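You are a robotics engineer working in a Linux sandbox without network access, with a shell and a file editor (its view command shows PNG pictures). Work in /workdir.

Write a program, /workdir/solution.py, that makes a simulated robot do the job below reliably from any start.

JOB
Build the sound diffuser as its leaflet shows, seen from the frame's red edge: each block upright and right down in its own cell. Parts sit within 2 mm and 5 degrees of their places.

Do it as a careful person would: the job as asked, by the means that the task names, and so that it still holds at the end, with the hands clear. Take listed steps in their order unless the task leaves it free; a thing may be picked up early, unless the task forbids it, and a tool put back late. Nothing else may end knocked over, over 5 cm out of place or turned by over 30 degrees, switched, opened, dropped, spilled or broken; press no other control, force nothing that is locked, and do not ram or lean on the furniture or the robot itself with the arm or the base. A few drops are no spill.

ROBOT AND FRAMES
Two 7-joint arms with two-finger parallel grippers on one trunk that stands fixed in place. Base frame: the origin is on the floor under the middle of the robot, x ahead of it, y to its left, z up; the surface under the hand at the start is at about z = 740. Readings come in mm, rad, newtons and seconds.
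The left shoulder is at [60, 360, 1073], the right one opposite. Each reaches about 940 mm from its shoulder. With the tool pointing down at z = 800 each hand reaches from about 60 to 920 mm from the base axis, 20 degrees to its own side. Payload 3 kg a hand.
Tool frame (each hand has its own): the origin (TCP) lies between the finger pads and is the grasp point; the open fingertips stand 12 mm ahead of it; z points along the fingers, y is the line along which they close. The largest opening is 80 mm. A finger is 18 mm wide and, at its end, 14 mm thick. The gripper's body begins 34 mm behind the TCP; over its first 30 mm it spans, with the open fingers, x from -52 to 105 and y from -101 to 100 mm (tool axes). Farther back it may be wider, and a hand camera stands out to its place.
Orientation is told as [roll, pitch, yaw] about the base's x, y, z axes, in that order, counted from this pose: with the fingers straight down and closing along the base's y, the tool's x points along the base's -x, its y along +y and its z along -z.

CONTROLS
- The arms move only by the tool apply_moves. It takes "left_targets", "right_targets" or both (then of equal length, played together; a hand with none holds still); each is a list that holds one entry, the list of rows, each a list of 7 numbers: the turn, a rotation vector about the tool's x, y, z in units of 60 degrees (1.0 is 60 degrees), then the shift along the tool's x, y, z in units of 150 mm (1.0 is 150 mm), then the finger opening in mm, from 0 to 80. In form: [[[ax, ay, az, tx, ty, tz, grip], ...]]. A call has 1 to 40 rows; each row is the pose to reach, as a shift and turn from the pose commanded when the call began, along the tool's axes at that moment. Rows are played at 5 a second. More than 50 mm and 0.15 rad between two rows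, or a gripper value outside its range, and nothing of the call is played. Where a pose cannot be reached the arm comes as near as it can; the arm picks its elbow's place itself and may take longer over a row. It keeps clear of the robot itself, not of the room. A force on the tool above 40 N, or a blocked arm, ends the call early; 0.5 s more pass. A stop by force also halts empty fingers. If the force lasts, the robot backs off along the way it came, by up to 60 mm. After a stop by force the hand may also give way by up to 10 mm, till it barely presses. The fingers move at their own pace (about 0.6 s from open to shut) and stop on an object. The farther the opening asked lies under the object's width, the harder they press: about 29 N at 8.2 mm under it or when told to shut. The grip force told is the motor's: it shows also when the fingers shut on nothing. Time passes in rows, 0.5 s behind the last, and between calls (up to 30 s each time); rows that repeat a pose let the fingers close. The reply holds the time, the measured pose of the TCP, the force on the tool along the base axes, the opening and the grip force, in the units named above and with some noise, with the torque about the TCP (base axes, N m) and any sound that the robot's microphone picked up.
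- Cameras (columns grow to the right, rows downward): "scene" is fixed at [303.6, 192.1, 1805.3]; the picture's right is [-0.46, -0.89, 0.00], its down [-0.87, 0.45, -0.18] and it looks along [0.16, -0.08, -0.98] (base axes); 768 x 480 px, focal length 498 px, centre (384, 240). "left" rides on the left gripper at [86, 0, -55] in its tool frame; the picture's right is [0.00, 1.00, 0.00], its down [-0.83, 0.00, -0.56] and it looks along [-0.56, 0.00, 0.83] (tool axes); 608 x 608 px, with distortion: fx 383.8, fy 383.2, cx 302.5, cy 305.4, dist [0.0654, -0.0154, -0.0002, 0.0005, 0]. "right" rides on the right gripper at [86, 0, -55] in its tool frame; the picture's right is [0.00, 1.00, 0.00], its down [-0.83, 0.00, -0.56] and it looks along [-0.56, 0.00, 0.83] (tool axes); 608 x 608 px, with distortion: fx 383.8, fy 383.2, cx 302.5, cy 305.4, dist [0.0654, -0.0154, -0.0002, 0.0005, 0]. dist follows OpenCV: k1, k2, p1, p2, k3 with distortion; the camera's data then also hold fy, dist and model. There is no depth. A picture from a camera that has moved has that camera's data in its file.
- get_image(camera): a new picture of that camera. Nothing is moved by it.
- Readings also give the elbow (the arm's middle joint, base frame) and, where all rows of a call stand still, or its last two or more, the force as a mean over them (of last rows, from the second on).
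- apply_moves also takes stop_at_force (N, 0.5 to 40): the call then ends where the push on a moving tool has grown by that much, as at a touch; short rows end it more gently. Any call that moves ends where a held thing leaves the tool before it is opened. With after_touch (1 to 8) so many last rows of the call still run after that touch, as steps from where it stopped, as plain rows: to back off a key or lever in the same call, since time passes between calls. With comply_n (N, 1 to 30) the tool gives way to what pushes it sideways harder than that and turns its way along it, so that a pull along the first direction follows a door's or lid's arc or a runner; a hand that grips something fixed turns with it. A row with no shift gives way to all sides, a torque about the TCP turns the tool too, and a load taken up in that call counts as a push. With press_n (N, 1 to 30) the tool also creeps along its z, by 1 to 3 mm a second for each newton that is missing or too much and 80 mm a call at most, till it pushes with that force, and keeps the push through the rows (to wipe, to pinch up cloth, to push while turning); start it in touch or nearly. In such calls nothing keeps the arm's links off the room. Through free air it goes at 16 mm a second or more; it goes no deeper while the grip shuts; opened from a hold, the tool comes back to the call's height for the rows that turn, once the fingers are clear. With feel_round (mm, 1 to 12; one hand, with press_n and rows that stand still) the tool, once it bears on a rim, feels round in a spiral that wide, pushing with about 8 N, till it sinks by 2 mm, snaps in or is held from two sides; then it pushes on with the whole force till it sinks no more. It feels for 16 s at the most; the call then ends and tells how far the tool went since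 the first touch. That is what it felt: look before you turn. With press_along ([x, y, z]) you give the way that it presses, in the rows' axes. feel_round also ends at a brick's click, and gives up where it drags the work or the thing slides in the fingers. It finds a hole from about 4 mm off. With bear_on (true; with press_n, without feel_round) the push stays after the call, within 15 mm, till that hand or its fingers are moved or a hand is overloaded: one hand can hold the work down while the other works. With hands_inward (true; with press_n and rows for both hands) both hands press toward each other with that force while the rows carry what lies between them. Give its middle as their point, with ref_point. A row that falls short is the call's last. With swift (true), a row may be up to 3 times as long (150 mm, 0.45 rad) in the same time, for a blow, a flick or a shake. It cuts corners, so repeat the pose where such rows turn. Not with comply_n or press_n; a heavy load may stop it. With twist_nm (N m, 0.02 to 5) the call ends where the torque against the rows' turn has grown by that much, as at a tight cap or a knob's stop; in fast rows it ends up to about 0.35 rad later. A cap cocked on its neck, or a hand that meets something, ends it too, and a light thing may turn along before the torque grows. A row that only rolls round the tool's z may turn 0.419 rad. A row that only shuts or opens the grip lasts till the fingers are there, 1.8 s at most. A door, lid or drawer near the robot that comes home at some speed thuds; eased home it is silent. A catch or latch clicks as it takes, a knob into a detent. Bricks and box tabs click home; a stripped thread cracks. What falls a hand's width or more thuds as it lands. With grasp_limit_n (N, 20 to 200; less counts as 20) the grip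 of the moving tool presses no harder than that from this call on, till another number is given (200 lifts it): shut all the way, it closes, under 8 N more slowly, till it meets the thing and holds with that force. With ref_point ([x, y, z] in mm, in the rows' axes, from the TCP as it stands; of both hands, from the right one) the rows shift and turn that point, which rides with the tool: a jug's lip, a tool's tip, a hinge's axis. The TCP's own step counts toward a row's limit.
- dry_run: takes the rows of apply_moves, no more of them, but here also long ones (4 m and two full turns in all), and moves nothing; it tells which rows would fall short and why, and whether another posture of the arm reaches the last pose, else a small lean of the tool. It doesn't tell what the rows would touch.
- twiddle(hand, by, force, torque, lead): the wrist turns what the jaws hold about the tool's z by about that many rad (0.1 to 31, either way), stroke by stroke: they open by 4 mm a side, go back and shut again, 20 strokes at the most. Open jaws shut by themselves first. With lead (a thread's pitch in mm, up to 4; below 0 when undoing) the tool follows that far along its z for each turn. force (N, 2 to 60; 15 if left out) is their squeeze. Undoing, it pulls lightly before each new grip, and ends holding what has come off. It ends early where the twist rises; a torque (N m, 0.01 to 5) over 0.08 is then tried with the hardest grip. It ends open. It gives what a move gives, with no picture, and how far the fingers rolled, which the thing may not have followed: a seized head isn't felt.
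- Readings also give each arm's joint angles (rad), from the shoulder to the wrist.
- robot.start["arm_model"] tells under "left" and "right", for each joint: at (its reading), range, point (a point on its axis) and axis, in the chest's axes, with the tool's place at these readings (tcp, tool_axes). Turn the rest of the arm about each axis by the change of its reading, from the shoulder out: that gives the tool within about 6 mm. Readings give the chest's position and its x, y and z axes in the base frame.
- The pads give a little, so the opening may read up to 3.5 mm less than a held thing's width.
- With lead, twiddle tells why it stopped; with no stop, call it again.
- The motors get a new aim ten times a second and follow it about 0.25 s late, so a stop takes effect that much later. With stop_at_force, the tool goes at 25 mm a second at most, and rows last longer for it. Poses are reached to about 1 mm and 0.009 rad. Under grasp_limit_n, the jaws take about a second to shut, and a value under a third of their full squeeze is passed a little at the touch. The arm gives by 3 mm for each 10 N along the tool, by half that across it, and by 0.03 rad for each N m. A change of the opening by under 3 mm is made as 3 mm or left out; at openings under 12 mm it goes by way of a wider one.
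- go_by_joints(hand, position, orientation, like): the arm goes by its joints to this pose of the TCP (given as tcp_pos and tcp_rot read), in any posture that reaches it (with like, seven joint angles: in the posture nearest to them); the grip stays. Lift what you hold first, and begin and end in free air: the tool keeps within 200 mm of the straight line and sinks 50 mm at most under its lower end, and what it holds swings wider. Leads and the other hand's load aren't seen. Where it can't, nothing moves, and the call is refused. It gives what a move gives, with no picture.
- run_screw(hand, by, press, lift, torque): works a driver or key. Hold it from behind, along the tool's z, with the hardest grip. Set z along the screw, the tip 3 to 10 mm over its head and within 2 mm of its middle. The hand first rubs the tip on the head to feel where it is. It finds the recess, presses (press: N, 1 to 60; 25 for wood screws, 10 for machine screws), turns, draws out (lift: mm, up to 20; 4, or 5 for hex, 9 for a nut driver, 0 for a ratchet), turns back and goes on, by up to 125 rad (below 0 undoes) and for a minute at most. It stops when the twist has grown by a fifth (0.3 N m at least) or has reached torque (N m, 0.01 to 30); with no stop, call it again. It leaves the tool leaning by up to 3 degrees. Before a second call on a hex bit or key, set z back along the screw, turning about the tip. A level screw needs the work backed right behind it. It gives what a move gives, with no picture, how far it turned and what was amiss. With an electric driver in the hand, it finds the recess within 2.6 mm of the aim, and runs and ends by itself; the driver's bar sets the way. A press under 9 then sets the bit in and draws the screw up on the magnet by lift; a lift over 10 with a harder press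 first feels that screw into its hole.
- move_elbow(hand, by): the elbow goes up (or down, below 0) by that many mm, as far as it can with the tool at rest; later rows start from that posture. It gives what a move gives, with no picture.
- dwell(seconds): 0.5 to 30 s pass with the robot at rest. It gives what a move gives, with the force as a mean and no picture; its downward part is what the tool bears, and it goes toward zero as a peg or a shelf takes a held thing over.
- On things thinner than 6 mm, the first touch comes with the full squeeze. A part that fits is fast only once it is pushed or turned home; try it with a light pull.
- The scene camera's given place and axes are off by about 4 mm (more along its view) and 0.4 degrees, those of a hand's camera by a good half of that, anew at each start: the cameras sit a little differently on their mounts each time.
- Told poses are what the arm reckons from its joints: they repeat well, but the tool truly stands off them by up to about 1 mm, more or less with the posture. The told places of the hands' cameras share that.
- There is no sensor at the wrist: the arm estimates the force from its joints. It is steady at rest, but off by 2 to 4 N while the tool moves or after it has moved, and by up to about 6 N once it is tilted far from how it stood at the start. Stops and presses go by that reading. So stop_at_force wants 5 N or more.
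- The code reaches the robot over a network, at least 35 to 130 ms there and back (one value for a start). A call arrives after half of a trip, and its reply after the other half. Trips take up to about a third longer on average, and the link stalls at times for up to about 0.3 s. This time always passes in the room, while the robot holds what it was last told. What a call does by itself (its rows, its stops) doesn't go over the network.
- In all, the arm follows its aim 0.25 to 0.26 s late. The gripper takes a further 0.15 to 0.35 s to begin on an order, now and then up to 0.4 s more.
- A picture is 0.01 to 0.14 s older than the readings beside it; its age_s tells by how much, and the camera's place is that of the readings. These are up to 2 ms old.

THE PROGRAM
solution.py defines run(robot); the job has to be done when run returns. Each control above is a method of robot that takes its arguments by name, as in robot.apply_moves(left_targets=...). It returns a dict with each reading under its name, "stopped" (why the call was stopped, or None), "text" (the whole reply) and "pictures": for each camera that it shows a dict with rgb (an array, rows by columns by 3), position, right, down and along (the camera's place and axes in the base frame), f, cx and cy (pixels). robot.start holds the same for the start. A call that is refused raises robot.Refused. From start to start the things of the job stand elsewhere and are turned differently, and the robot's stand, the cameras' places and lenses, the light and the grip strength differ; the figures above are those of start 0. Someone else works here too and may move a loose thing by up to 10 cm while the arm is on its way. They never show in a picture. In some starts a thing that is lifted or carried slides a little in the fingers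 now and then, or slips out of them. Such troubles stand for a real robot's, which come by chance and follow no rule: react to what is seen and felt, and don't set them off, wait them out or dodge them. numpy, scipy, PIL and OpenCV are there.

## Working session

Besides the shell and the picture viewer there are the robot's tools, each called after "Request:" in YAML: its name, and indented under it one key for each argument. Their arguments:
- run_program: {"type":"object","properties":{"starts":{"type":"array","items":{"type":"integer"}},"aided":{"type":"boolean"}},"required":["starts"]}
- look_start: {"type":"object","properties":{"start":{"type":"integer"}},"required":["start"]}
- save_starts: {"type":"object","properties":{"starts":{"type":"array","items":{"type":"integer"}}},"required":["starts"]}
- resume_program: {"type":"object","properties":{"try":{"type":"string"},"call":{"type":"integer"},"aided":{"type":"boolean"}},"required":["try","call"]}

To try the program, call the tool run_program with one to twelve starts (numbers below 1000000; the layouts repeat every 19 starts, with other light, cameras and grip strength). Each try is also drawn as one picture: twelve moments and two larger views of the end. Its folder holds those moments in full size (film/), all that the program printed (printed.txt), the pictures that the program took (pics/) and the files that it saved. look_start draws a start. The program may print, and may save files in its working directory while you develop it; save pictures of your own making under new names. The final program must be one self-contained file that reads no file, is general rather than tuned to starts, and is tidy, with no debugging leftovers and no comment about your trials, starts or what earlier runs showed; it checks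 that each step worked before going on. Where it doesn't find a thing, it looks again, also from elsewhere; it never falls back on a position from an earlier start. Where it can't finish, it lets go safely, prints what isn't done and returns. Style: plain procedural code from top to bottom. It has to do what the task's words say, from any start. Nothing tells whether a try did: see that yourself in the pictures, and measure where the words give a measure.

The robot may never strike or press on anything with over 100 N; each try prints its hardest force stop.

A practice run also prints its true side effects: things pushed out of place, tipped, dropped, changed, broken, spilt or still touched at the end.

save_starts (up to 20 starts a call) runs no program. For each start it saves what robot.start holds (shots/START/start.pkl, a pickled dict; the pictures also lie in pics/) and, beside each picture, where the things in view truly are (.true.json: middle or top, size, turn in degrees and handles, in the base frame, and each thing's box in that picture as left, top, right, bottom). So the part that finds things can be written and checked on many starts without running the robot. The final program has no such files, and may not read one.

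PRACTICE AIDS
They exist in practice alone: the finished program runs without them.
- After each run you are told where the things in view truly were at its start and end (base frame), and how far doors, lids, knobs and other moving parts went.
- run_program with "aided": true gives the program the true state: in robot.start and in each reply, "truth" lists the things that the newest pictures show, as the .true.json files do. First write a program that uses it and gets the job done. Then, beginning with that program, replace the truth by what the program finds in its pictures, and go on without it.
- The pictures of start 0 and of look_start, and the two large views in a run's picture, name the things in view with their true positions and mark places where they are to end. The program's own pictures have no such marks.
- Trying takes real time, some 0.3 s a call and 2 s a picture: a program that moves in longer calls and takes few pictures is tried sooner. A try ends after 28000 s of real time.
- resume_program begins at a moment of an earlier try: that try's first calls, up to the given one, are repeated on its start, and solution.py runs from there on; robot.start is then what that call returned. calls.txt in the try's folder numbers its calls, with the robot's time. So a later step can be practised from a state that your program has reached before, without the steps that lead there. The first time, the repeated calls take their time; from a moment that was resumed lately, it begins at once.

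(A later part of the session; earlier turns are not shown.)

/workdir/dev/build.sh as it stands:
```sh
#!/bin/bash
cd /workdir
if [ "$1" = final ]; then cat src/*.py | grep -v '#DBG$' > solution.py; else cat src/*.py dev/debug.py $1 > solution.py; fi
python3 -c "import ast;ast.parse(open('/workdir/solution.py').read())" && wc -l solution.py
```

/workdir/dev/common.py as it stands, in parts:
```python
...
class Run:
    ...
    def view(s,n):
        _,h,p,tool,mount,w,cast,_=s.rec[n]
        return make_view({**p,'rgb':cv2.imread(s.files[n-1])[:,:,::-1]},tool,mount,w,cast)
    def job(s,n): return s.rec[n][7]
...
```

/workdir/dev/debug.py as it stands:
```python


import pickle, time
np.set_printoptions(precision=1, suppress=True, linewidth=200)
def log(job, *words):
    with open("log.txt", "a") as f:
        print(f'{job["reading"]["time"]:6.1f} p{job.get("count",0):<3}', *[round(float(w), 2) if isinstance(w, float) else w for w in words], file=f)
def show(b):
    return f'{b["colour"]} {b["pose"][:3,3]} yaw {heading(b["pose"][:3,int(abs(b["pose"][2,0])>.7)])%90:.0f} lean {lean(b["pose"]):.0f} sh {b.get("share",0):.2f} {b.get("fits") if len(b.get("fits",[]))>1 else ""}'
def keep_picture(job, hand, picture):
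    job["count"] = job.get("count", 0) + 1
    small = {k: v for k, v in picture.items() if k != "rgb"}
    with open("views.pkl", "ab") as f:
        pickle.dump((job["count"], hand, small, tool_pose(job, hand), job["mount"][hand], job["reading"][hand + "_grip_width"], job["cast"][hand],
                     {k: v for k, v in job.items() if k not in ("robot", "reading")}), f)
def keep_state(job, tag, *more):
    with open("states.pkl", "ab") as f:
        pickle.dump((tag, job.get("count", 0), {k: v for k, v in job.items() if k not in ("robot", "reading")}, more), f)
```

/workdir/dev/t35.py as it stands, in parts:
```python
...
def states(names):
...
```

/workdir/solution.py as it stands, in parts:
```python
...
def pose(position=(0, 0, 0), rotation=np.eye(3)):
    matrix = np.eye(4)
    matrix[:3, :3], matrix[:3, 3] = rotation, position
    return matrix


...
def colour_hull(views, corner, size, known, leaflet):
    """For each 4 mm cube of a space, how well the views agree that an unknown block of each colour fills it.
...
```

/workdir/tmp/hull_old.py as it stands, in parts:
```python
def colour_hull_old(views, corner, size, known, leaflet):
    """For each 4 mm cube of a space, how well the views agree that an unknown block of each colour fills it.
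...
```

```bash
cd /workdir/dev; cat > t48.py <<'E'
from common import *
import common
exec(open('/workdir/tmp/hull_old.py').read())
R=Run('037_start95'); tag,n,job,(k,)=R.states[13]
views=[R.view(i) for i in range(n-k+1,n+1)]
corner=job["mat axes"]@pose([-330,-460,-30])
a=colour_hull(views,corner,[590,920,210],job["blocks"],job["fixtures"][0])
b=colour_hull_old(views,corner,[590,920,210],job["blocks"],job["fixtures"][0])
print(a.shape,a.dtype,b.dtype,np.abs(a-b).max(),(np.abs(a-b)>0.02).mean())
E
OMP_NUM_THREADS=1 python3 t48.py; cd ..; dev/build.sh final; awk 'length>120' solution.py; grep -n "log(\|DBG\|keep_state\|keep_picture" solution.py; python3 -m pyflakes solution.py; cp -r src tmp/src_041
```

```text
(147, 230, 52, 5) float32 float32 0.4344455 4.095283598389188e-06
1641 solution.py
325:            "rgb": rgb, "log": np.log(rgb + 12) - np.float32(cast), "level": cv2.GaussianBlur(rgb, (0, 0), 4) + 12,
python3.13: No module named pyflakes
```

```bash
cd /workdir; cat src/b_frame.py src/d_leaflet.py
```

```text
# ---------------------------------------------------------------- the frame

def frame_box(frame):
    return box_between(frame, (*-FRAME_HALF, -FRAME_HEIGHT), (*FRAME_HALF, 0))


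def spot_frame(view):
    """The frame's rough pose from one picture, by matching its lattice seen from above; or None."""
    step = 1.5
    under = view["camera"][:2, 3]
    grid = plane_grid(under - [300, 480], under + [480, 480], TABLE_Z + MAT_THICKNESS + FRAME_HEIGHT, step)
    top = sample(view["log"][..., 0].copy(), project(view, grid))
    ridges = np.clip(top - cv2.GaussianBlur(top, (0, 0), 2.0), -0.15, 0.15)
    patch = plane_grid((-165, -165), (165.1, 165.1), 0.0, step)
    best = (0, None, None)
    for yaw in range(-90, 90, 2):
        local = np.abs(patch @ turn("z", yaw))[..., :2]
        from_divider = np.abs((local - [0.5 * PITCH * (ROWS % 2), 0.5 * PITCH * (COLUMNS % 2)] + PITCH / 2) % PITCH
                              - PITCH / 2)
        wood = ((from_divider < DIVIDER / 2 + 0.3) | (local > FRAME_HALF - RIM)).any(-1) & (local < FRAME_HALF).all(-1)
        wood = cv2.GaussianBlur(wood.astype(np.float32), (0, 0), 0.7)
        template = wood - cv2.GaussianBlur(wood, (0, 0), 2.0)
        match = cv2.filter2D(ridges, -1, template / np.abs(template).sum(), borderType=cv2.BORDER_CONSTANT)
        if match.max() > best[0]:
            best = (match.max(), grid[np.unravel_index(match.argmax(), match.shape)], yaw)
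    strength, middle, yaw = best
    if strength < 0.03:
        return None
    frames = [pose(middle, turn("z", yaw + flip)) for flip in (0, 180)]
    strip = np.array([[RIM / 2 - FRAME_HALF[0], y, 0] for y in range(-40, 41, 4)])
    colours = [sample(view["log"], project(view, apply(frame, strip))) for frame in frames]
    redness = [np.median(colour[:, 0] - colour[:, 1]) for colour in colours]
    return frames[int(np.argmax(redness))] if max(redness) > 0.5 and max(redness) > min(redness) + 0.15 else None


def frame_edges():
    """Points on the edges of the frame's top, with the edges' directions and their darker sides."""
    edges = []
    for outward in np.array([[1.0, 0, 0], [-1, 0, 0], [0, 1, 0], [0, -1, 0]]):
        along = np.cross(UP, outward)
        half = np.r_[FRAME_HALF, 0]
        edges += [(outward * half + share * along * half, along, outward) for share in np.linspace(-0.95, 0.95, 24)]
        edges += [(cell_middle(cell) + (outward + share * along) * (PITCH - DIVIDER) / 2, along, -outward)
                  for cell in CELLS for share in (-0.55, 0, 0.55)]
    return [np.array(column) for column in zip(*edges)]


def match_frame(view, frame, boxes, reach):
    """The frame's edges that the view shows: own points, pixels, normals; and how many were looked for."""
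    own, along, outward = frame_edges()
    points, rotation = apply(frame, own), frame[:3, :3]
    pixels, normals, strength = find_edges(view, points, along @ rotation.T, reach, outward @ rotation.T)
    in_sight = ~hidden(view, points, boxes)
    keep = in_sight & (strength > 0.08)
    return own[keep], pixels[keep], normals[keep], in_sight.sum()


def fit_frame(view, frame, boxes):
    """The frame's pose as this view has it, and the share of edges that fit."""
    return fit_edges([view], frame, lambda view, placed, reach: match_frame(view, placed, boxes, reach),
                     [1, 1, 0.3, 0.001, 0.001, 0.003], (5, 3, 2))


def calibrate(views, frame, mount):
    """Fits the frame's pose and the camera's mount to several views. Also gives the share of edges that fit."""
    spread = np.r_[[50, 50, 3, 0.002, 0.002, 1], [3] * 3, [0.007] * 3, ([0.3] * 3 + [0.001] * 3) * len(views)]
    x = np.zeros(len(spread))

    def camera(x, k):
        return views[k]["tool"] @ nudge(x[12 + 6 * k:18 + 6 * k]) @ mount @ nudge(x[6:12])

    def residuals(x):
        placed = frame @ nudge(x[:6])
        return np.concatenate([((project(views[k], apply(placed, own), camera(x, k)) - pixels) * normals).sum(1)
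                               for k, (own, pixels, normals, _) in enumerate(matches)] + [x / spread])

    for reach in (10, 7, 4, 2.5, 2):
        matches = [match_frame({**view, "camera": camera(x, k)}, frame @ nudge(x[:6]), [], reach)
                   for k, view in enumerate(views)]
        count = sum(len(match[0]) for match in matches)
        x = solve(residuals, x, count, max(0.4, reach / 5))
    share = (np.abs(residuals(x)[:count]) < 1).sum() / max(sum(match[3] for match in matches), 1)
    return frame @ nudge(x[:6]), mount @ nudge(x[6:12]), share


def colour_cast(views, frame):
    """The camera's colour cast as log gains, taken from the bare wood of the frame's rim."""
    rim = np.array([[x, y * (FRAME_HALF[1] - RIM / 2), 0] for x in range(-60, 61, 4) for y in (-1, 1)]
                   + [[FRAME_HALF[0] - RIM / 2, y, 0] for y in range(-120, 121, 4)])
    points = apply(frame, rim)
    wood = np.concatenate([sample(view["log"], project(view, points))[~hidden(view, points, [])] for view in views])
    wood = wood[wood[:, 1] >= np.median(wood[:, 1])]
    return np.median(wood - wood[:, 1:2], 0) - [0.24, 0, -0.48]


# ---------------------------------------------------------------- the leaflet

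def plan_in_outline(view, corners):
    """Reads the plan inside four corners, the first two at the ends of the red edge. Gives it, or None."""
    own = FRAME_HALF * [[-1, 1], [-1, -1], [1, -1], [1, 1]]
    corner_rays = rays_through(view, corners)
    homography = cv2.getPerspectiveTransform(np.float32(own), np.float32(corner_rays[:, :2]))

    def colours(points):
        rays = np.c_[points[:, :2], np.ones(len(points))] @ homography.T
        return sample(view["log"], project(view, 100 * rays / rays[:, 2:], np.eye(4)))

    strip = colours(np.array([[RIM / 2 - FRAME_HALF[0], y] for y in range(-35, 36, 5)]))
    patch = plane_grid((-11, -11), (12, 12), 0.0, 5.5).reshape(-1, 3)
    shares = np.array([colour_shares(colours(cell_middle(cell) + patch)).mean(0) for cell in CELLS])
    ranked = np.sort(shares, 1)
    if np.median(strip[:, 0] - strip[:, 1]) < 0.45 or (ranked[:, -1] - ranked[:, -2]).min() < 0.3:
        return None
    plan = {cell: list(HEIGHT)[k] for cell, k in zip(CELLS, shares.argmax(1))}
    rays = unit(corner_rays @ view["camera"][:3, :3].T)
    return (plan, view["camera"][:3, 3], rays) if set(plan.values()) == set(HEIGHT) else None


def plan_in_view(view):
    """Finds the leaflet's plan as a coloured or dark quadrangle on paper.

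    Gives the cells' colours, the camera's place and the rays to the plan's corners; or None.
    """
    smooth = cv2.GaussianBlur(view["log"], (0, 0), 0.7)
    warm = smooth[..., 0] - smooth[..., 2]
    dark = cv2.morphologyEx(smooth[..., 2], cv2.MORPH_BLACKHAT, np.ones((121, 121), np.uint8))
    inks = (warm > 0.55, warm > 0.45, warm > 0.65, dark > 0.35, dark > 0.5, dark > 0.7)
    for ink, opening in itertools.product(inks, (1, 3)):
        ink = cv2.morphologyEx(np.uint8(ink), cv2.MORPH_OPEN, np.ones((opening, opening), np.uint8))
        for contour in cv2.findContours(ink, cv2.RETR_LIST, cv2.CHAIN_APPROX_SIMPLE)[0]:
            if cv2.contourArea(contour) < 2500:
                continue
            hull = cv2.convexHull(contour, clockwise=True)
            corners = cv2.approxPolyDP(hull, 0.02 * cv2.arcLength(hull, True), True).reshape(-1, 2).astype(np.float32)
            if len(corners) == 4 and cv2.contourArea(contour) > 0.9 * cv2.contourArea(hull):
                for first in range(4):
                    reading = plan_in_outline(view, np.roll(corners, first, 0))
                    if reading:
                        return reading
    return None


def leaflet_box(first, second):
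    """A wide slab behind the leaflet's face, from the plan's corners in two views."""
    corners = []
    for ray_a, ray_b in zip(first[2], second[2]):
        lengths = np.linalg.lstsq(np.c_[ray_a, -ray_b], second[1] - first[1], rcond=None)[0]
        corners.append(first[1] + lengths[0] * ray_a)
    across = unit((corners[0] + corners[3] - corners[1] - corners[2]) * [1, 1, 0])
    normal = unit(np.cross(corners[2] + corners[3] - corners[0] - corners[1], across))
    face = pose(np.mean(corners, 0), np.c_[np.cross(across, normal), across, normal])
    return face @ pose([100, 0, -40]), np.array([180.0, 450.0, 46.0])
```

Request:
run_program:
  starts: [300,301,302,303,304,305,306]

```text
start 300: the program ran to its end; ended at 727 s after 415 calls; force stops 0; side effects: none; picture: runs/041_start300/film.png
truly, at the start (base frame, mm): white diffuser block middle [436.0, 35.0, 768.0], turned -90.0 degrees; white diffuser block middle [408.0, -197.0, 768.0], turned 16.0 degrees; white diffuser block middle [413.0, 210.0, 768.0], turned 163.0 degrees; white diffuser block middle [436.0, -278.0, 768.0], turned -90.0 degrees; orange diffuser block middle [423.0, 104.0, 782.0], turned 115.0 degrees; orange diffuser block middle [436.0, -352.0, 782.0], turned -93.0 degrees; orange diffuser block middle [511.0, 192.0, 782.0], turned -90.0 degrees; orange diffuser block middle [511.0, -278.0, 782.0], turned -87.0 degrees; orange diffuser block middle [515.0, 96.0, 782.0], turned -130.0 degrees; blue diffuser block middle [511.0, -352.0, 796.0], turned -90.0 degrees; blue diffuser block middle [581.0, 215.0, 796.0], turned 107.0 degrees; blue diffuser block middle [586.0, -278.0, 796.0], turned -94.0 degrees; blue diffuser block middle [586.0, 118.0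, 796.0], turned -90.0 degrees; blue diffuser block middle [586.0, -352.0, 796.0], turned -87.0 degrees; brown diffuser block middle [661.0, 192.0, 810.0], turned -94.0 degrees; brown diffuser block middle [661.0, -278.0, 810.0], turned -90.0 degrees
truly, at the end (base frame, mm): white diffuser block middle [616.0, -58.0, 777.0], turned -180.0 degrees; white diffuser block middle [574.0, -100.0, 777.0], turned 0.0 degrees; white diffuser block middle [659.0, -16.0, 777.0], turned 180.0 degrees; white diffuser block middle [658.0, -185.0, 777.0], turned 0.0 degrees; orange diffuser block middle [575.0, -16.0, 791.0], turned -180.0 degrees; orange diffuser block middle [616.0, -185.0, 791.0], turned -90.0 degrees; orange diffuser block middle [617.0, 26.0, 791.0], turned 0.0 degrees; orange diffuser block middle [574.0, -143.0, 791.0], turned -90.0 degrees; orange diffuser block middle [659.0, -101.0, 791.0], turned 180.0 degrees; blue diffuser block middle [659.0, -143.0, 805.0], turned -90.0 degrees; blue diffuser block middle [659.0, 25.0, 805.0], turned 90.0 degrees; blue diffuser block middle [617.0, -101.0, 805.0], turned -89.0 degrees; blue diffuser block middle [575.0, -59.0, 805.0], turned -90.0 degrees; blue diffuser block middle [575.0, -185.0, 805.0], turned -91.0 degrees; brown diffuser block middle [574.0, 26.0, 819.0], turned -91.0 degrees; brown diffuser block middle [659.0, -58.0, 819.0], turned -90.0 degrees
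The diffuser is built.

start 301: the program ran to its end; ended at 741 s after 431 calls; force stops 0; side effects: none; picture: runs/041_start301/film.png
truly, at the start (base frame, mm): white diffuser block middle [319.0, 10.0, 768.0], turned 89.0 degrees; white diffuser block middle [344.0, -168.0, 768.0], turned -128.0 degrees; white diffuser block middle [336.0, 192.0, 768.0], turned -93.0 degrees; white diffuser block middle [336.0, -278.0, 768.0], turned -90.0 degrees; orange diffuser block middle [336.0, 118.0, 782.0], turned -87.0 degrees; orange diffuser block middle [336.0, -352.0, 782.0], turned -93.0 degrees; orange diffuser block middle [411.0, 192.0, 782.0], turned -90.0 degrees; orange diffuser block middle [411.0, -278.0, 782.0], turned -87.0 degrees; orange diffuser block middle [411.0, 118.0, 782.0], turned -94.0 degrees; blue diffuser block middle [411.0, -352.0, 796.0], turned -90.0 degrees; blue diffuser block middle [477.0, 220.0, 796.0], turned -59.0 degrees; blue diffuser block middle [486.0, -278.0, 796.0], turned -94.0 degrees; blue diffuser block middle [486.0, 118.0, 796.0], turned -90.0 degrees; blue diffuser block middle [486.0, -352.0, 796.0], turned -87.0 degrees; brown diffuser block middle [561.0, 192.0, 810.0], turned -94.0 degrees; brown diffuser block middle [561.0, -278.0, 810.0], turned -90.0 degrees
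truly, at the end (base frame, mm): white diffuser block middle [516.0, -59.0, 777.0], turned 0.0 degrees; white diffuser block middle [474.0, -101.0, 777.0], turned -90.0 degrees; white diffuser block middle [559.0, -17.0, 777.0], turned -90.0 degrees; white diffuser block middle [558.0, -186.0, 777.0], turned 180.0 degrees; orange diffuser block middle [558.0, -101.0, 791.0], turned -90.0 degrees; orange diffuser block middle [516.0, -186.0, 791.0], turned 180.0 degrees; orange diffuser block middle [516.0, 25.0, 791.0], turned 1.0 degrees; orange diffuser block middle [474.0, -143.0, 791.0], turned -90.0 degrees; orange diffuser block middle [473.0, -17.0, 791.0], turned -90.0 degrees; blue diffuser block middle [474.0, -186.0, 805.0], turned -90.0 degrees; blue diffuser block middle [558.0, 26.0, 805.0], turned -90.0 degrees; blue diffuser block middle [516.0, -101.0, 805.0], turned -90.0 degrees; blue diffuser block middle [474.0, -59.0, 805.0], turned -90.0 degrees; blue diffuser block middle [558.0, -144.0, 805.0], turned -89.0 degrees; brown diffuser block middle [474.0, 25.0, 819.0], turned -90.0 degrees; brown diffuser block middle [559.0, -59.0, 819.0], turned -90.0 degrees
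The diffuser is built.

start 302: the program ran to its end; ended at 677 s after 394 calls; force stops 0; side effects: none; picture: runs/041_start302/film.png
truly, at the start (base frame, mm): white diffuser block middle [486.0, 35.0, 768.0], turned -90.0 degrees; white diffuser block middle [457.0, -168.0, 768.0], turned -123.0 degrees; white diffuser block middle [486.0, 192.0, 768.0], turned -93.0 degrees; white diffuser block middle [486.0, -278.0, 768.0], turned -90.0 degrees; orange diffuser block middle [486.0, 118.0, 782.0], turned -87.0 degrees; orange diffuser block middle [477.0, -361.0, 782.0], turned 72.0 degrees; orange diffuser block middle [561.0, 216.0, 782.0], turned -134.0 degrees; orange diffuser block middle [568.0, -264.0, 782.0], turned 50.0 degrees; orange diffuser block middle [561.0, 118.0, 782.0], turned -94.0 degrees; blue diffuser block middle [561.0, -352.0, 796.0], turned -90.0 degrees; blue diffuser block middle [636.0, 192.0, 796.0], turned -87.0 degrees; blue diffuser block middle [636.0, -278.0, 796.0], turned -94.0 degrees; blue diffuser block middle [636.0, 118.0, 796.0], turned -90.0 degrees; blue diffuser block middle [636.0, -352.0, 796.0], turned -87.0 degrees; brown diffuser block middle [711.0, 192.0, 810.0], turned -94.0 degrees; brown diffuser block middle [711.0, -278.0, 810.0], turned -90.0 degrees
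truly, at the end (base frame, mm): white diffuser block middle [667.0, -59.0, 777.0], turned 180.0 degrees; white diffuser block middle [624.0, -101.0, 777.0], turned -90.0 degrees; white diffuser block middle [709.0, -16.0, 777.0], turned 0.0 degrees; white diffuser block middle [708.0, -185.0, 777.0], turned -180.0 degrees; orange diffuser block middle [709.0, -101.0, 791.0], turned -90.0 degrees; orange diffuser block middle [666.0, -185.0, 791.0], turned 90.0 degrees; orange diffuser block middle [666.0, 26.0, 791.0], turned 0.0 degrees; orange diffuser block middle [624.0, -143.0, 791.0], turned 90.0 degrees; orange diffuser block middle [624.0, -16.0, 791.0], turned -90.0 degrees; blue diffuser block middle [624.0, -186.0, 805.0], turned -90.0 degrees; blue diffuser block middle [708.0, 26.0, 805.0], turned 180.0 degrees; blue diffuser block middle [667.0, -101.0, 805.0], turned -90.0 degrees; blue diffuser block middle [624.0, -59.0, 805.0], turned -89.0 degrees; blue diffuser block middle [709.0, -143.0, 805.0], turned -90.0 degrees; brown diffuser block middle [624.0, 26.0, 819.0], turned -90.0 degrees; brown diffuser block middle [709.0, -58.0, 819.0], turned -90.0 degrees
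The diffuser is built.

start 303: the program ran to its end; ended at 687 s after 395 calls; force stops 0; side effects: none; picture: runs/041_start303/film.png
truly, at the start (base frame, mm): white diffuser block middle [349.0, 57.0, 768.0], turned -118.0 degrees; white diffuser block middle [333.0, -133.0, 768.0], turned 75.0 degrees; white diffuser block middle [336.0, 242.0, 768.0], turned -93.0 degrees; white diffuser block middle [336.0, -228.0, 768.0], turned -90.0 degrees; orange diffuser block middle [336.0, 168.0, 782.0], turned -87.0 degrees; orange diffuser block middle [336.0, -302.0, 782.0], turned -93.0 degrees; orange diffuser block middle [411.0, 242.0, 782.0], turned -90.0 degrees; orange diffuser block middle [411.0, -228.0, 782.0], turned -87.0 degrees; orange diffuser block middle [411.0, 168.0, 782.0], turned -94.0 degrees; blue diffuser block middle [411.0, -302.0, 796.0], turned -90.0 degrees; blue diffuser block middle [486.0, 242.0, 796.0], turned -87.0 degrees; blue diffuser block middle [486.0, -228.0, 796.0], turned -94.0 degrees; blue diffuser block middle [486.0, 168.0, 796.0], turned -90.0 degrees; blue diffuser block middle [486.0, -302.0, 796.0], turned -87.0 degrees; brown diffuser block middle [561.0, 242.0, 810.0], turned -94.0 degrees; brown diffuser block middle [561.0, -228.0, 810.0], turned -90.0 degrees
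truly, at the end (base frame, mm): white diffuser block middle [516.0, -9.0, 777.0], turned -180.0 degrees; white diffuser block middle [474.0, -50.0, 777.0], turned 90.0 degrees; white diffuser block middle [558.0, 33.0, 777.0], turned -90.0 degrees; white diffuser block middle [558.0, -136.0, 777.0], turned 180.0 degrees; orange diffuser block middle [559.0, -50.0, 791.0], turned -90.0 degrees; orange diffuser block middle [516.0, -136.0, 791.0], turned -180.0 degrees; orange diffuser block middle [516.0, 76.0, 791.0], turned 0.0 degrees; orange diffuser block middle [474.0, -93.0, 791.0], turned -90.0 degrees; orange diffuser block middle [474.0, 34.0, 791.0], turned -90.0 degrees; blue diffuser block middle [559.0, -93.0, 805.0], turned -90.0 degrees; blue diffuser block middle [558.0, 75.0, 805.0], turned -90.0 degrees; blue diffuser block middle [517.0, -51.0, 805.0], turned -90.0 degrees; blue diffuser block middle [474.0, -9.0, 805.0], turned -90.0 degrees; blue diffuser block middle [474.0, -136.0, 805.0], turned -90.0 degrees; brown diffuser block middle [474.0, 76.0, 819.0], turned -91.0 degrees; brown diffuser block middle [559.0, -9.0, 819.0], turned -90.0 degrees
The diffuser is built.

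start 304: the program ran to its end; ended at 805 s after 447 calls; force stops 0; side effects: none; picture: runs/041_start304/film.png
truly, at the start (base frame, mm): white diffuser block middle [392.0, 38.0, 768.0], turned 67.0 degrees; white diffuser block middle [366.0, -120.0, 768.0], turned -175.0 degrees; white diffuser block middle [301.0, 287.0, 759.0], turned 81.0 degrees; white diffuser block middle [386.0, -228.0, 768.0], turned -90.0 degrees; orange diffuser block middle [386.0, 168.0, 782.0], turned -87.0 degrees; orange diffuser block middle [386.0, -302.0, 782.0], turned -94.0 degrees; orange diffuser block middle [461.0, 242.0, 782.0], turned -90.0 degrees; orange diffuser block middle [462.0, -205.0, 782.0], turned 127.0 degrees; orange diffuser block middle [461.0, 168.0, 782.0], turned -94.0 degrees; blue diffuser block middle [461.0, -302.0, 796.0], turned -90.0 degrees; blue diffuser block middle [536.0, 242.0, 796.0], turned -87.0 degrees; blue diffuser block middle [536.0, -228.0, 796.0], turned -94.0 degrees; blue diffuser block middle [536.0, 168.0, 796.0], turned -90.0 degrees; blue diffuser block middle [536.0, -302.0, 796.0], turned -87.0 degrees; brown diffuser block middle [611.0, 242.0, 810.0], turned -94.0 degrees; brown diffuser block middle [611.0, -228.0, 810.0], turned -90.0 degrees
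truly, at the end (base frame, mm): white diffuser block middle [608.0, 34.0, 777.0], turned 90.0 degrees; white diffuser block middle [525.0, -52.0, 777.0], turned 180.0 degrees; white diffuser block middle [609.0, -136.0, 777.0], turned -90.0 degrees; white diffuser block middle [566.0, -9.0, 777.0], turned -90.0 degrees; orange diffuser block middle [608.0, -51.0, 791.0], turned -90.0 degrees; orange diffuser block middle [566.0, -136.0, 791.0], turned -180.0 degrees; orange diffuser block middle [566.0, 76.0, 791.0], turned 0.0 degrees; orange diffuser block middle [524.0, -94.0, 791.0], turned 180.0 degrees; orange diffuser block middle [523.0, 33.0, 791.0], turned -90.0 degrees; blue diffuser block middle [609.0, -93.0, 805.0], turned -90.0 degrees; blue diffuser block middle [608.0, 76.0, 805.0], turned 0.0 degrees; blue diffuser block middle [566.0, -51.0, 805.0], turned -90.0 degrees; blue diffuser block middle [524.0, -8.0, 805.0], turned -90.0 degrees; blue diffuser block middle [524.0, -136.0, 805.0], turned -90.0 degrees; brown diffuser block middle [524.0, 76.0, 819.0], turned -90.0 degrees; brown diffuser block middle [609.0, -8.0, 819.0], turned -90.0 degrees
The diffuser is built.

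start 305: the program ran to its end; ended at 841 s after 491 calls; force stops 0; side effects: none; picture: runs/041_start305/film.png
truly, at the start (base frame, mm): white diffuser block middle [480.0, -100.0, 768.0], turned -59.0 degrees; white diffuser block middle [486.0, -295.0, 768.0], turned -87.0 degrees; white diffuser block middle [458.0, 135.0, 768.0], turned -146.0 degrees; white diffuser block middle [486.0, -378.0, 768.0], turned -90.0 degrees; orange diffuser block middle [486.0, 18.0, 782.0], turned -87.0 degrees; orange diffuser block middle [496.0, -464.0, 782.0], turned -74.0 degrees; orange diffuser block middle [581.0, 136.0, 782.0], turned 178.0 degrees; orange diffuser block middle [561.0, -378.0, 782.0], turned -87.0 degrees; orange diffuser block middle [561.0, 18.0, 782.0], turned -94.0 degrees; blue diffuser block middle [561.0, -452.0, 796.0], turned -90.0 degrees; blue diffuser block middle [636.0, 92.0, 796.0], turned -87.0 degrees; blue diffuser block middle [636.0, -378.0, 796.0], turned -94.0 degrees; blue diffuser block middle [636.0, 18.0, 796.0], turned -90.0 degrees; blue diffuser block middle [636.0, -452.0, 796.0], turned -87.0 degrees; brown diffuser block middle [711.0, 92.0, 810.0], turned -94.0 degrees; brown diffuser block middle [711.0, -378.0, 810.0], turned -90.0 degrees
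truly, at the end (base frame, mm): white diffuser block middle [667.0, -158.0, 777.0], turned 0.0 degrees; white diffuser block middle [625.0, -201.0, 777.0], turned 0.0 degrees; white diffuser block middle [709.0, -116.0, 777.0], turned -180.0 degrees; white diffuser block middle [709.0, -285.0, 777.0], turned -180.0 degrees; orange diffuser block middle [708.0, -201.0, 791.0], turned -90.0 degrees; orange diffuser block middle [666.0, -286.0, 791.0], turned -180.0 degrees; orange diffuser block middle [667.0, -74.0, 791.0], turned -90.0 degrees; orange diffuser block middle [624.0, -242.0, 791.0], turned -90.0 degrees; orange diffuser block middle [625.0, -116.0, 791.0], turned -90.0 degrees; blue diffuser block middle [708.0, -243.0, 805.0], turned -90.0 degrees; blue diffuser block middle [708.0, -75.0, 805.0], turned -90.0 degrees; blue diffuser block middle [666.0, -201.0, 805.0], turned -90.0 degrees; blue diffuser block middle [625.0, -159.0, 805.0], turned -90.0 degrees; blue diffuser block middle [624.0, -285.0, 805.0], turned -91.0 degrees; brown diffuser block middle [625.0, -75.0, 819.0], turned -89.0 degrees; brown diffuser block middle [709.0, -159.0, 819.0], turned -90.0 degrees
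The diffuser is built.

start 306: the program ran to its end; ended at 701 s after 396 calls; force stops 0; side effects: none; picture: runs/041_start306/film.png
truly, at the start (base frame, mm): white diffuser block middle [325.0, 80.0, 768.0], turned 176.0 degrees; white diffuser block middle [346.0, -108.0, 768.0], turned -151.0 degrees; white diffuser block middle [290.0, 248.0, 768.0], turned 164.0 degrees; white diffuser block middle [347.0, -205.0, 768.0], turned 99.0 degrees; orange diffuser block middle [336.0, 168.0, 782.0], turned -87.0 degrees; orange diffuser block middle [336.0, -302.0, 782.0], turned -94.0 degrees; orange diffuser block middle [411.0, 242.0, 782.0], turned -90.0 degrees; orange diffuser block middle [411.0, -228.0, 782.0], turned -87.0 degrees; orange diffuser block middle [411.0, 168.0, 782.0], turned -94.0 degrees; blue diffuser block middle [411.0, -302.0, 796.0], turned -90.0 degrees; blue diffuser block middle [486.0, 242.0, 796.0], turned -87.0 degrees; blue diffuser block middle [486.0, -228.0, 796.0], turned -94.0 degrees; blue diffuser block middle [486.0, 168.0, 796.0], turned -90.0 degrees; blue diffuser block middle [486.0, -302.0, 796.0], turned -87.0 degrees; brown diffuser block middle [561.0, 242.0, 810.0], turned -94.0 degrees; brown diffuser block middle [561.0, -228.0, 810.0], turned -90.0 degrees
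truly, at the end (base frame, mm): white diffuser block middle [516.0, -9.0, 777.0], turned 90.0 degrees; white diffuser block middle [559.0, 34.0, 777.0], turned 180.0 degrees; orange diffuser block middle [517.0, 76.0, 791.0], turned 0.0 degrees; orange diffuser block middle [474.0, 33.0, 791.0], turned -90.0 degrees; blue diffuser block middle [558.0, 75.0, 805.0], turned -90.0 degrees; blue diffuser block middle [474.0, -9.0, 805.0], turned -90.0 degrees; brown diffuser block middle [474.0, 76.0, 819.0], turned -90.0 degrees; brown diffuser block middle [559.0, -9.0, 819.0], turned -91.0 degrees; brown diffuser block middle [517.0, 33.0, 819.0], turned -90.0 degrees; folded teal t-shirt middle [465.0, -529.0, 769.0], turned -89.0 degrees; folded teal t-shirt middle [482.0, -524.0, 749.0], turned -91.0 degrees; tape tray middle [354.0, 425.0, 765.0], turned -90.0 degrees; cassette middle [506.0, 475.0, 775.0], turned -177.0 degrees; cassette middle [506.0, 415.0, 775.0], turned -180.0 degrees; cassette middle [506.0, 355.0, 775.0], turned 177.0 degrees
The diffuser is built.
```

```bash
cd /workdir; cat dev/endpics.py; ls runs/041_start306 runs/041_start306/film; ls runs/041_start306/pics | tail -14
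```

```text
import sys,glob,os,cv2,numpy as np
ims=[]
for d in sorted(glob.glob('/workdir/runs/'+sys.argv[1]+'*'),key=lambda d:int(d.split('start')[1])):
    F=[f for f in sorted(glob.glob(d+'/pics/*.png'),key=lambda f:int(os.path.basename(f).split('_')[0])) if 'scene' not in f]
    im=cv2.imread(F[int(sys.argv[2]) if len(sys.argv)>2 else -8])[40:400,20:588]
    im=(255*(im/255)**.7).astype(np.uint8); cv2.putText(im,d.split('_')[-1],(5,25),0,.9,(0,255,255),2); ims.append(cv2.resize(im,None,fx=.7,fy=.7,interpolation=cv2.INTER_AREA))
while len(ims)%4: ims.append(ims[0]*0)
cv2.imwrite('/workdir/tmp/a.png',np.vstack([np.hstack(ims[i:i+4]) for i in range(0,len(ims),4)]))
runs/041_start306:
calls.txt
film
film.png
pics
printed.txt
solution.py

runs/041_start306/film:
00_0s.png
01_25s.png
02_49s.png
03_99s.png
04_130s.png
05_171s.png
06_217s.png
07_274s.png
08_344s.png
09_475s.png
10_591s.png
11_701s.png
428_left.json
428_left.png
430_left.json
430_left.png
432_left.json
432_left.png
434_left.json
434_left.png
437_right.json
437_right.png
440_right.json
440_right.png
442_right.json
442_right.png
```

View /workdir/runs/041_start306/film.png

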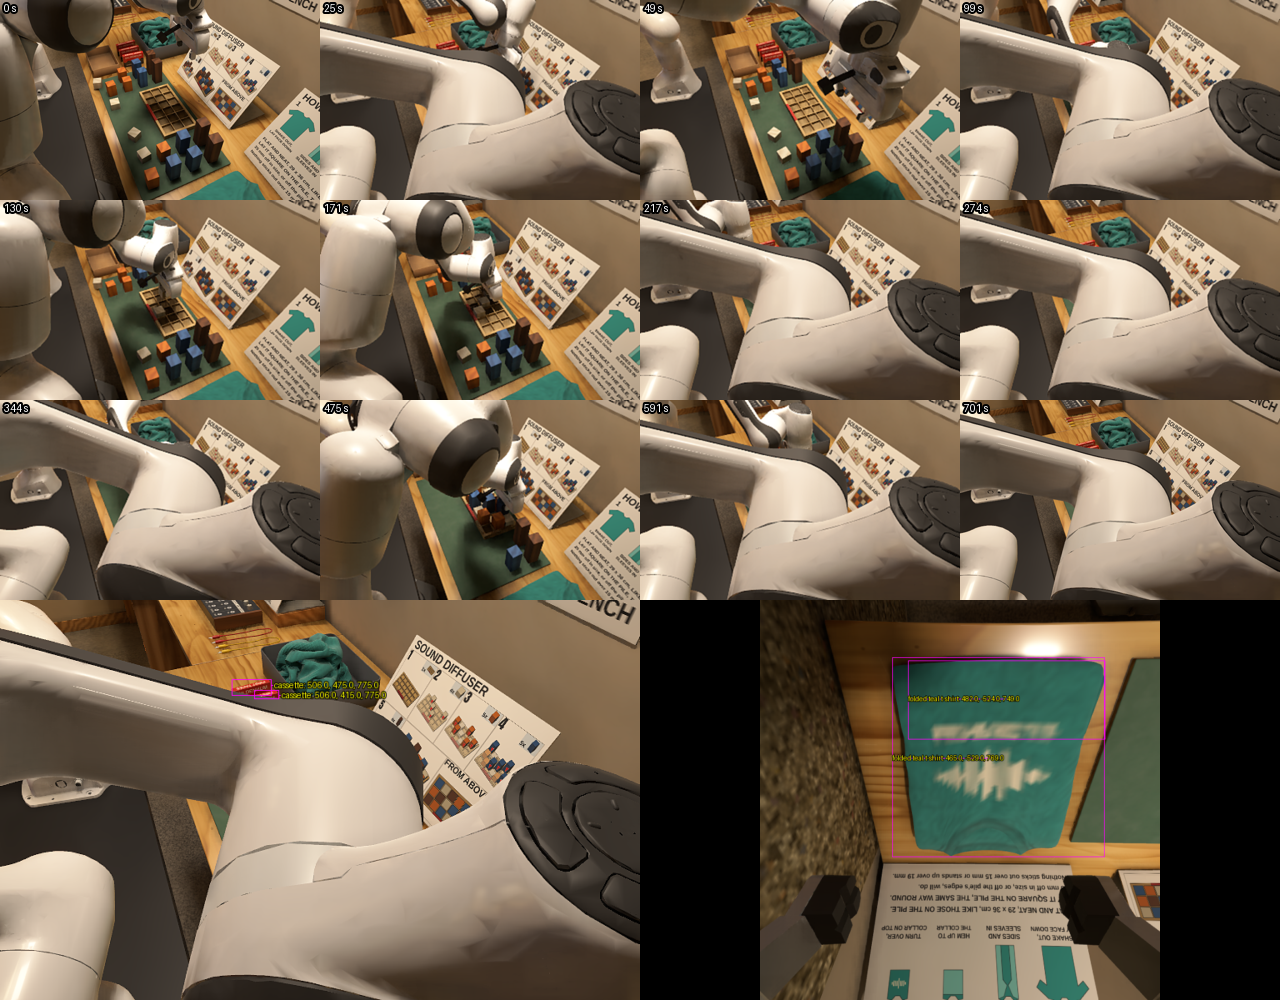

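```bash
cd /workdir; python3 dev/endpics.py 041; for d in runs/041_*; do echo $d $(grep -c "left the tool" $d/calls.txt); done; head -5 runs/041_start305/calls.txt
```

```text
runs/041_start300 0
runs/041_start301 0
runs/041_start302 0
runs/041_start303 0
runs/041_start304 0
runs/041_start305 0
runs/041_start306 0
1 3.6 s apply_moves
2 4.6 s move_elbow
3 6.5 s apply_moves
4 6.6 s get_image
5 10.1 s apply_moves
```

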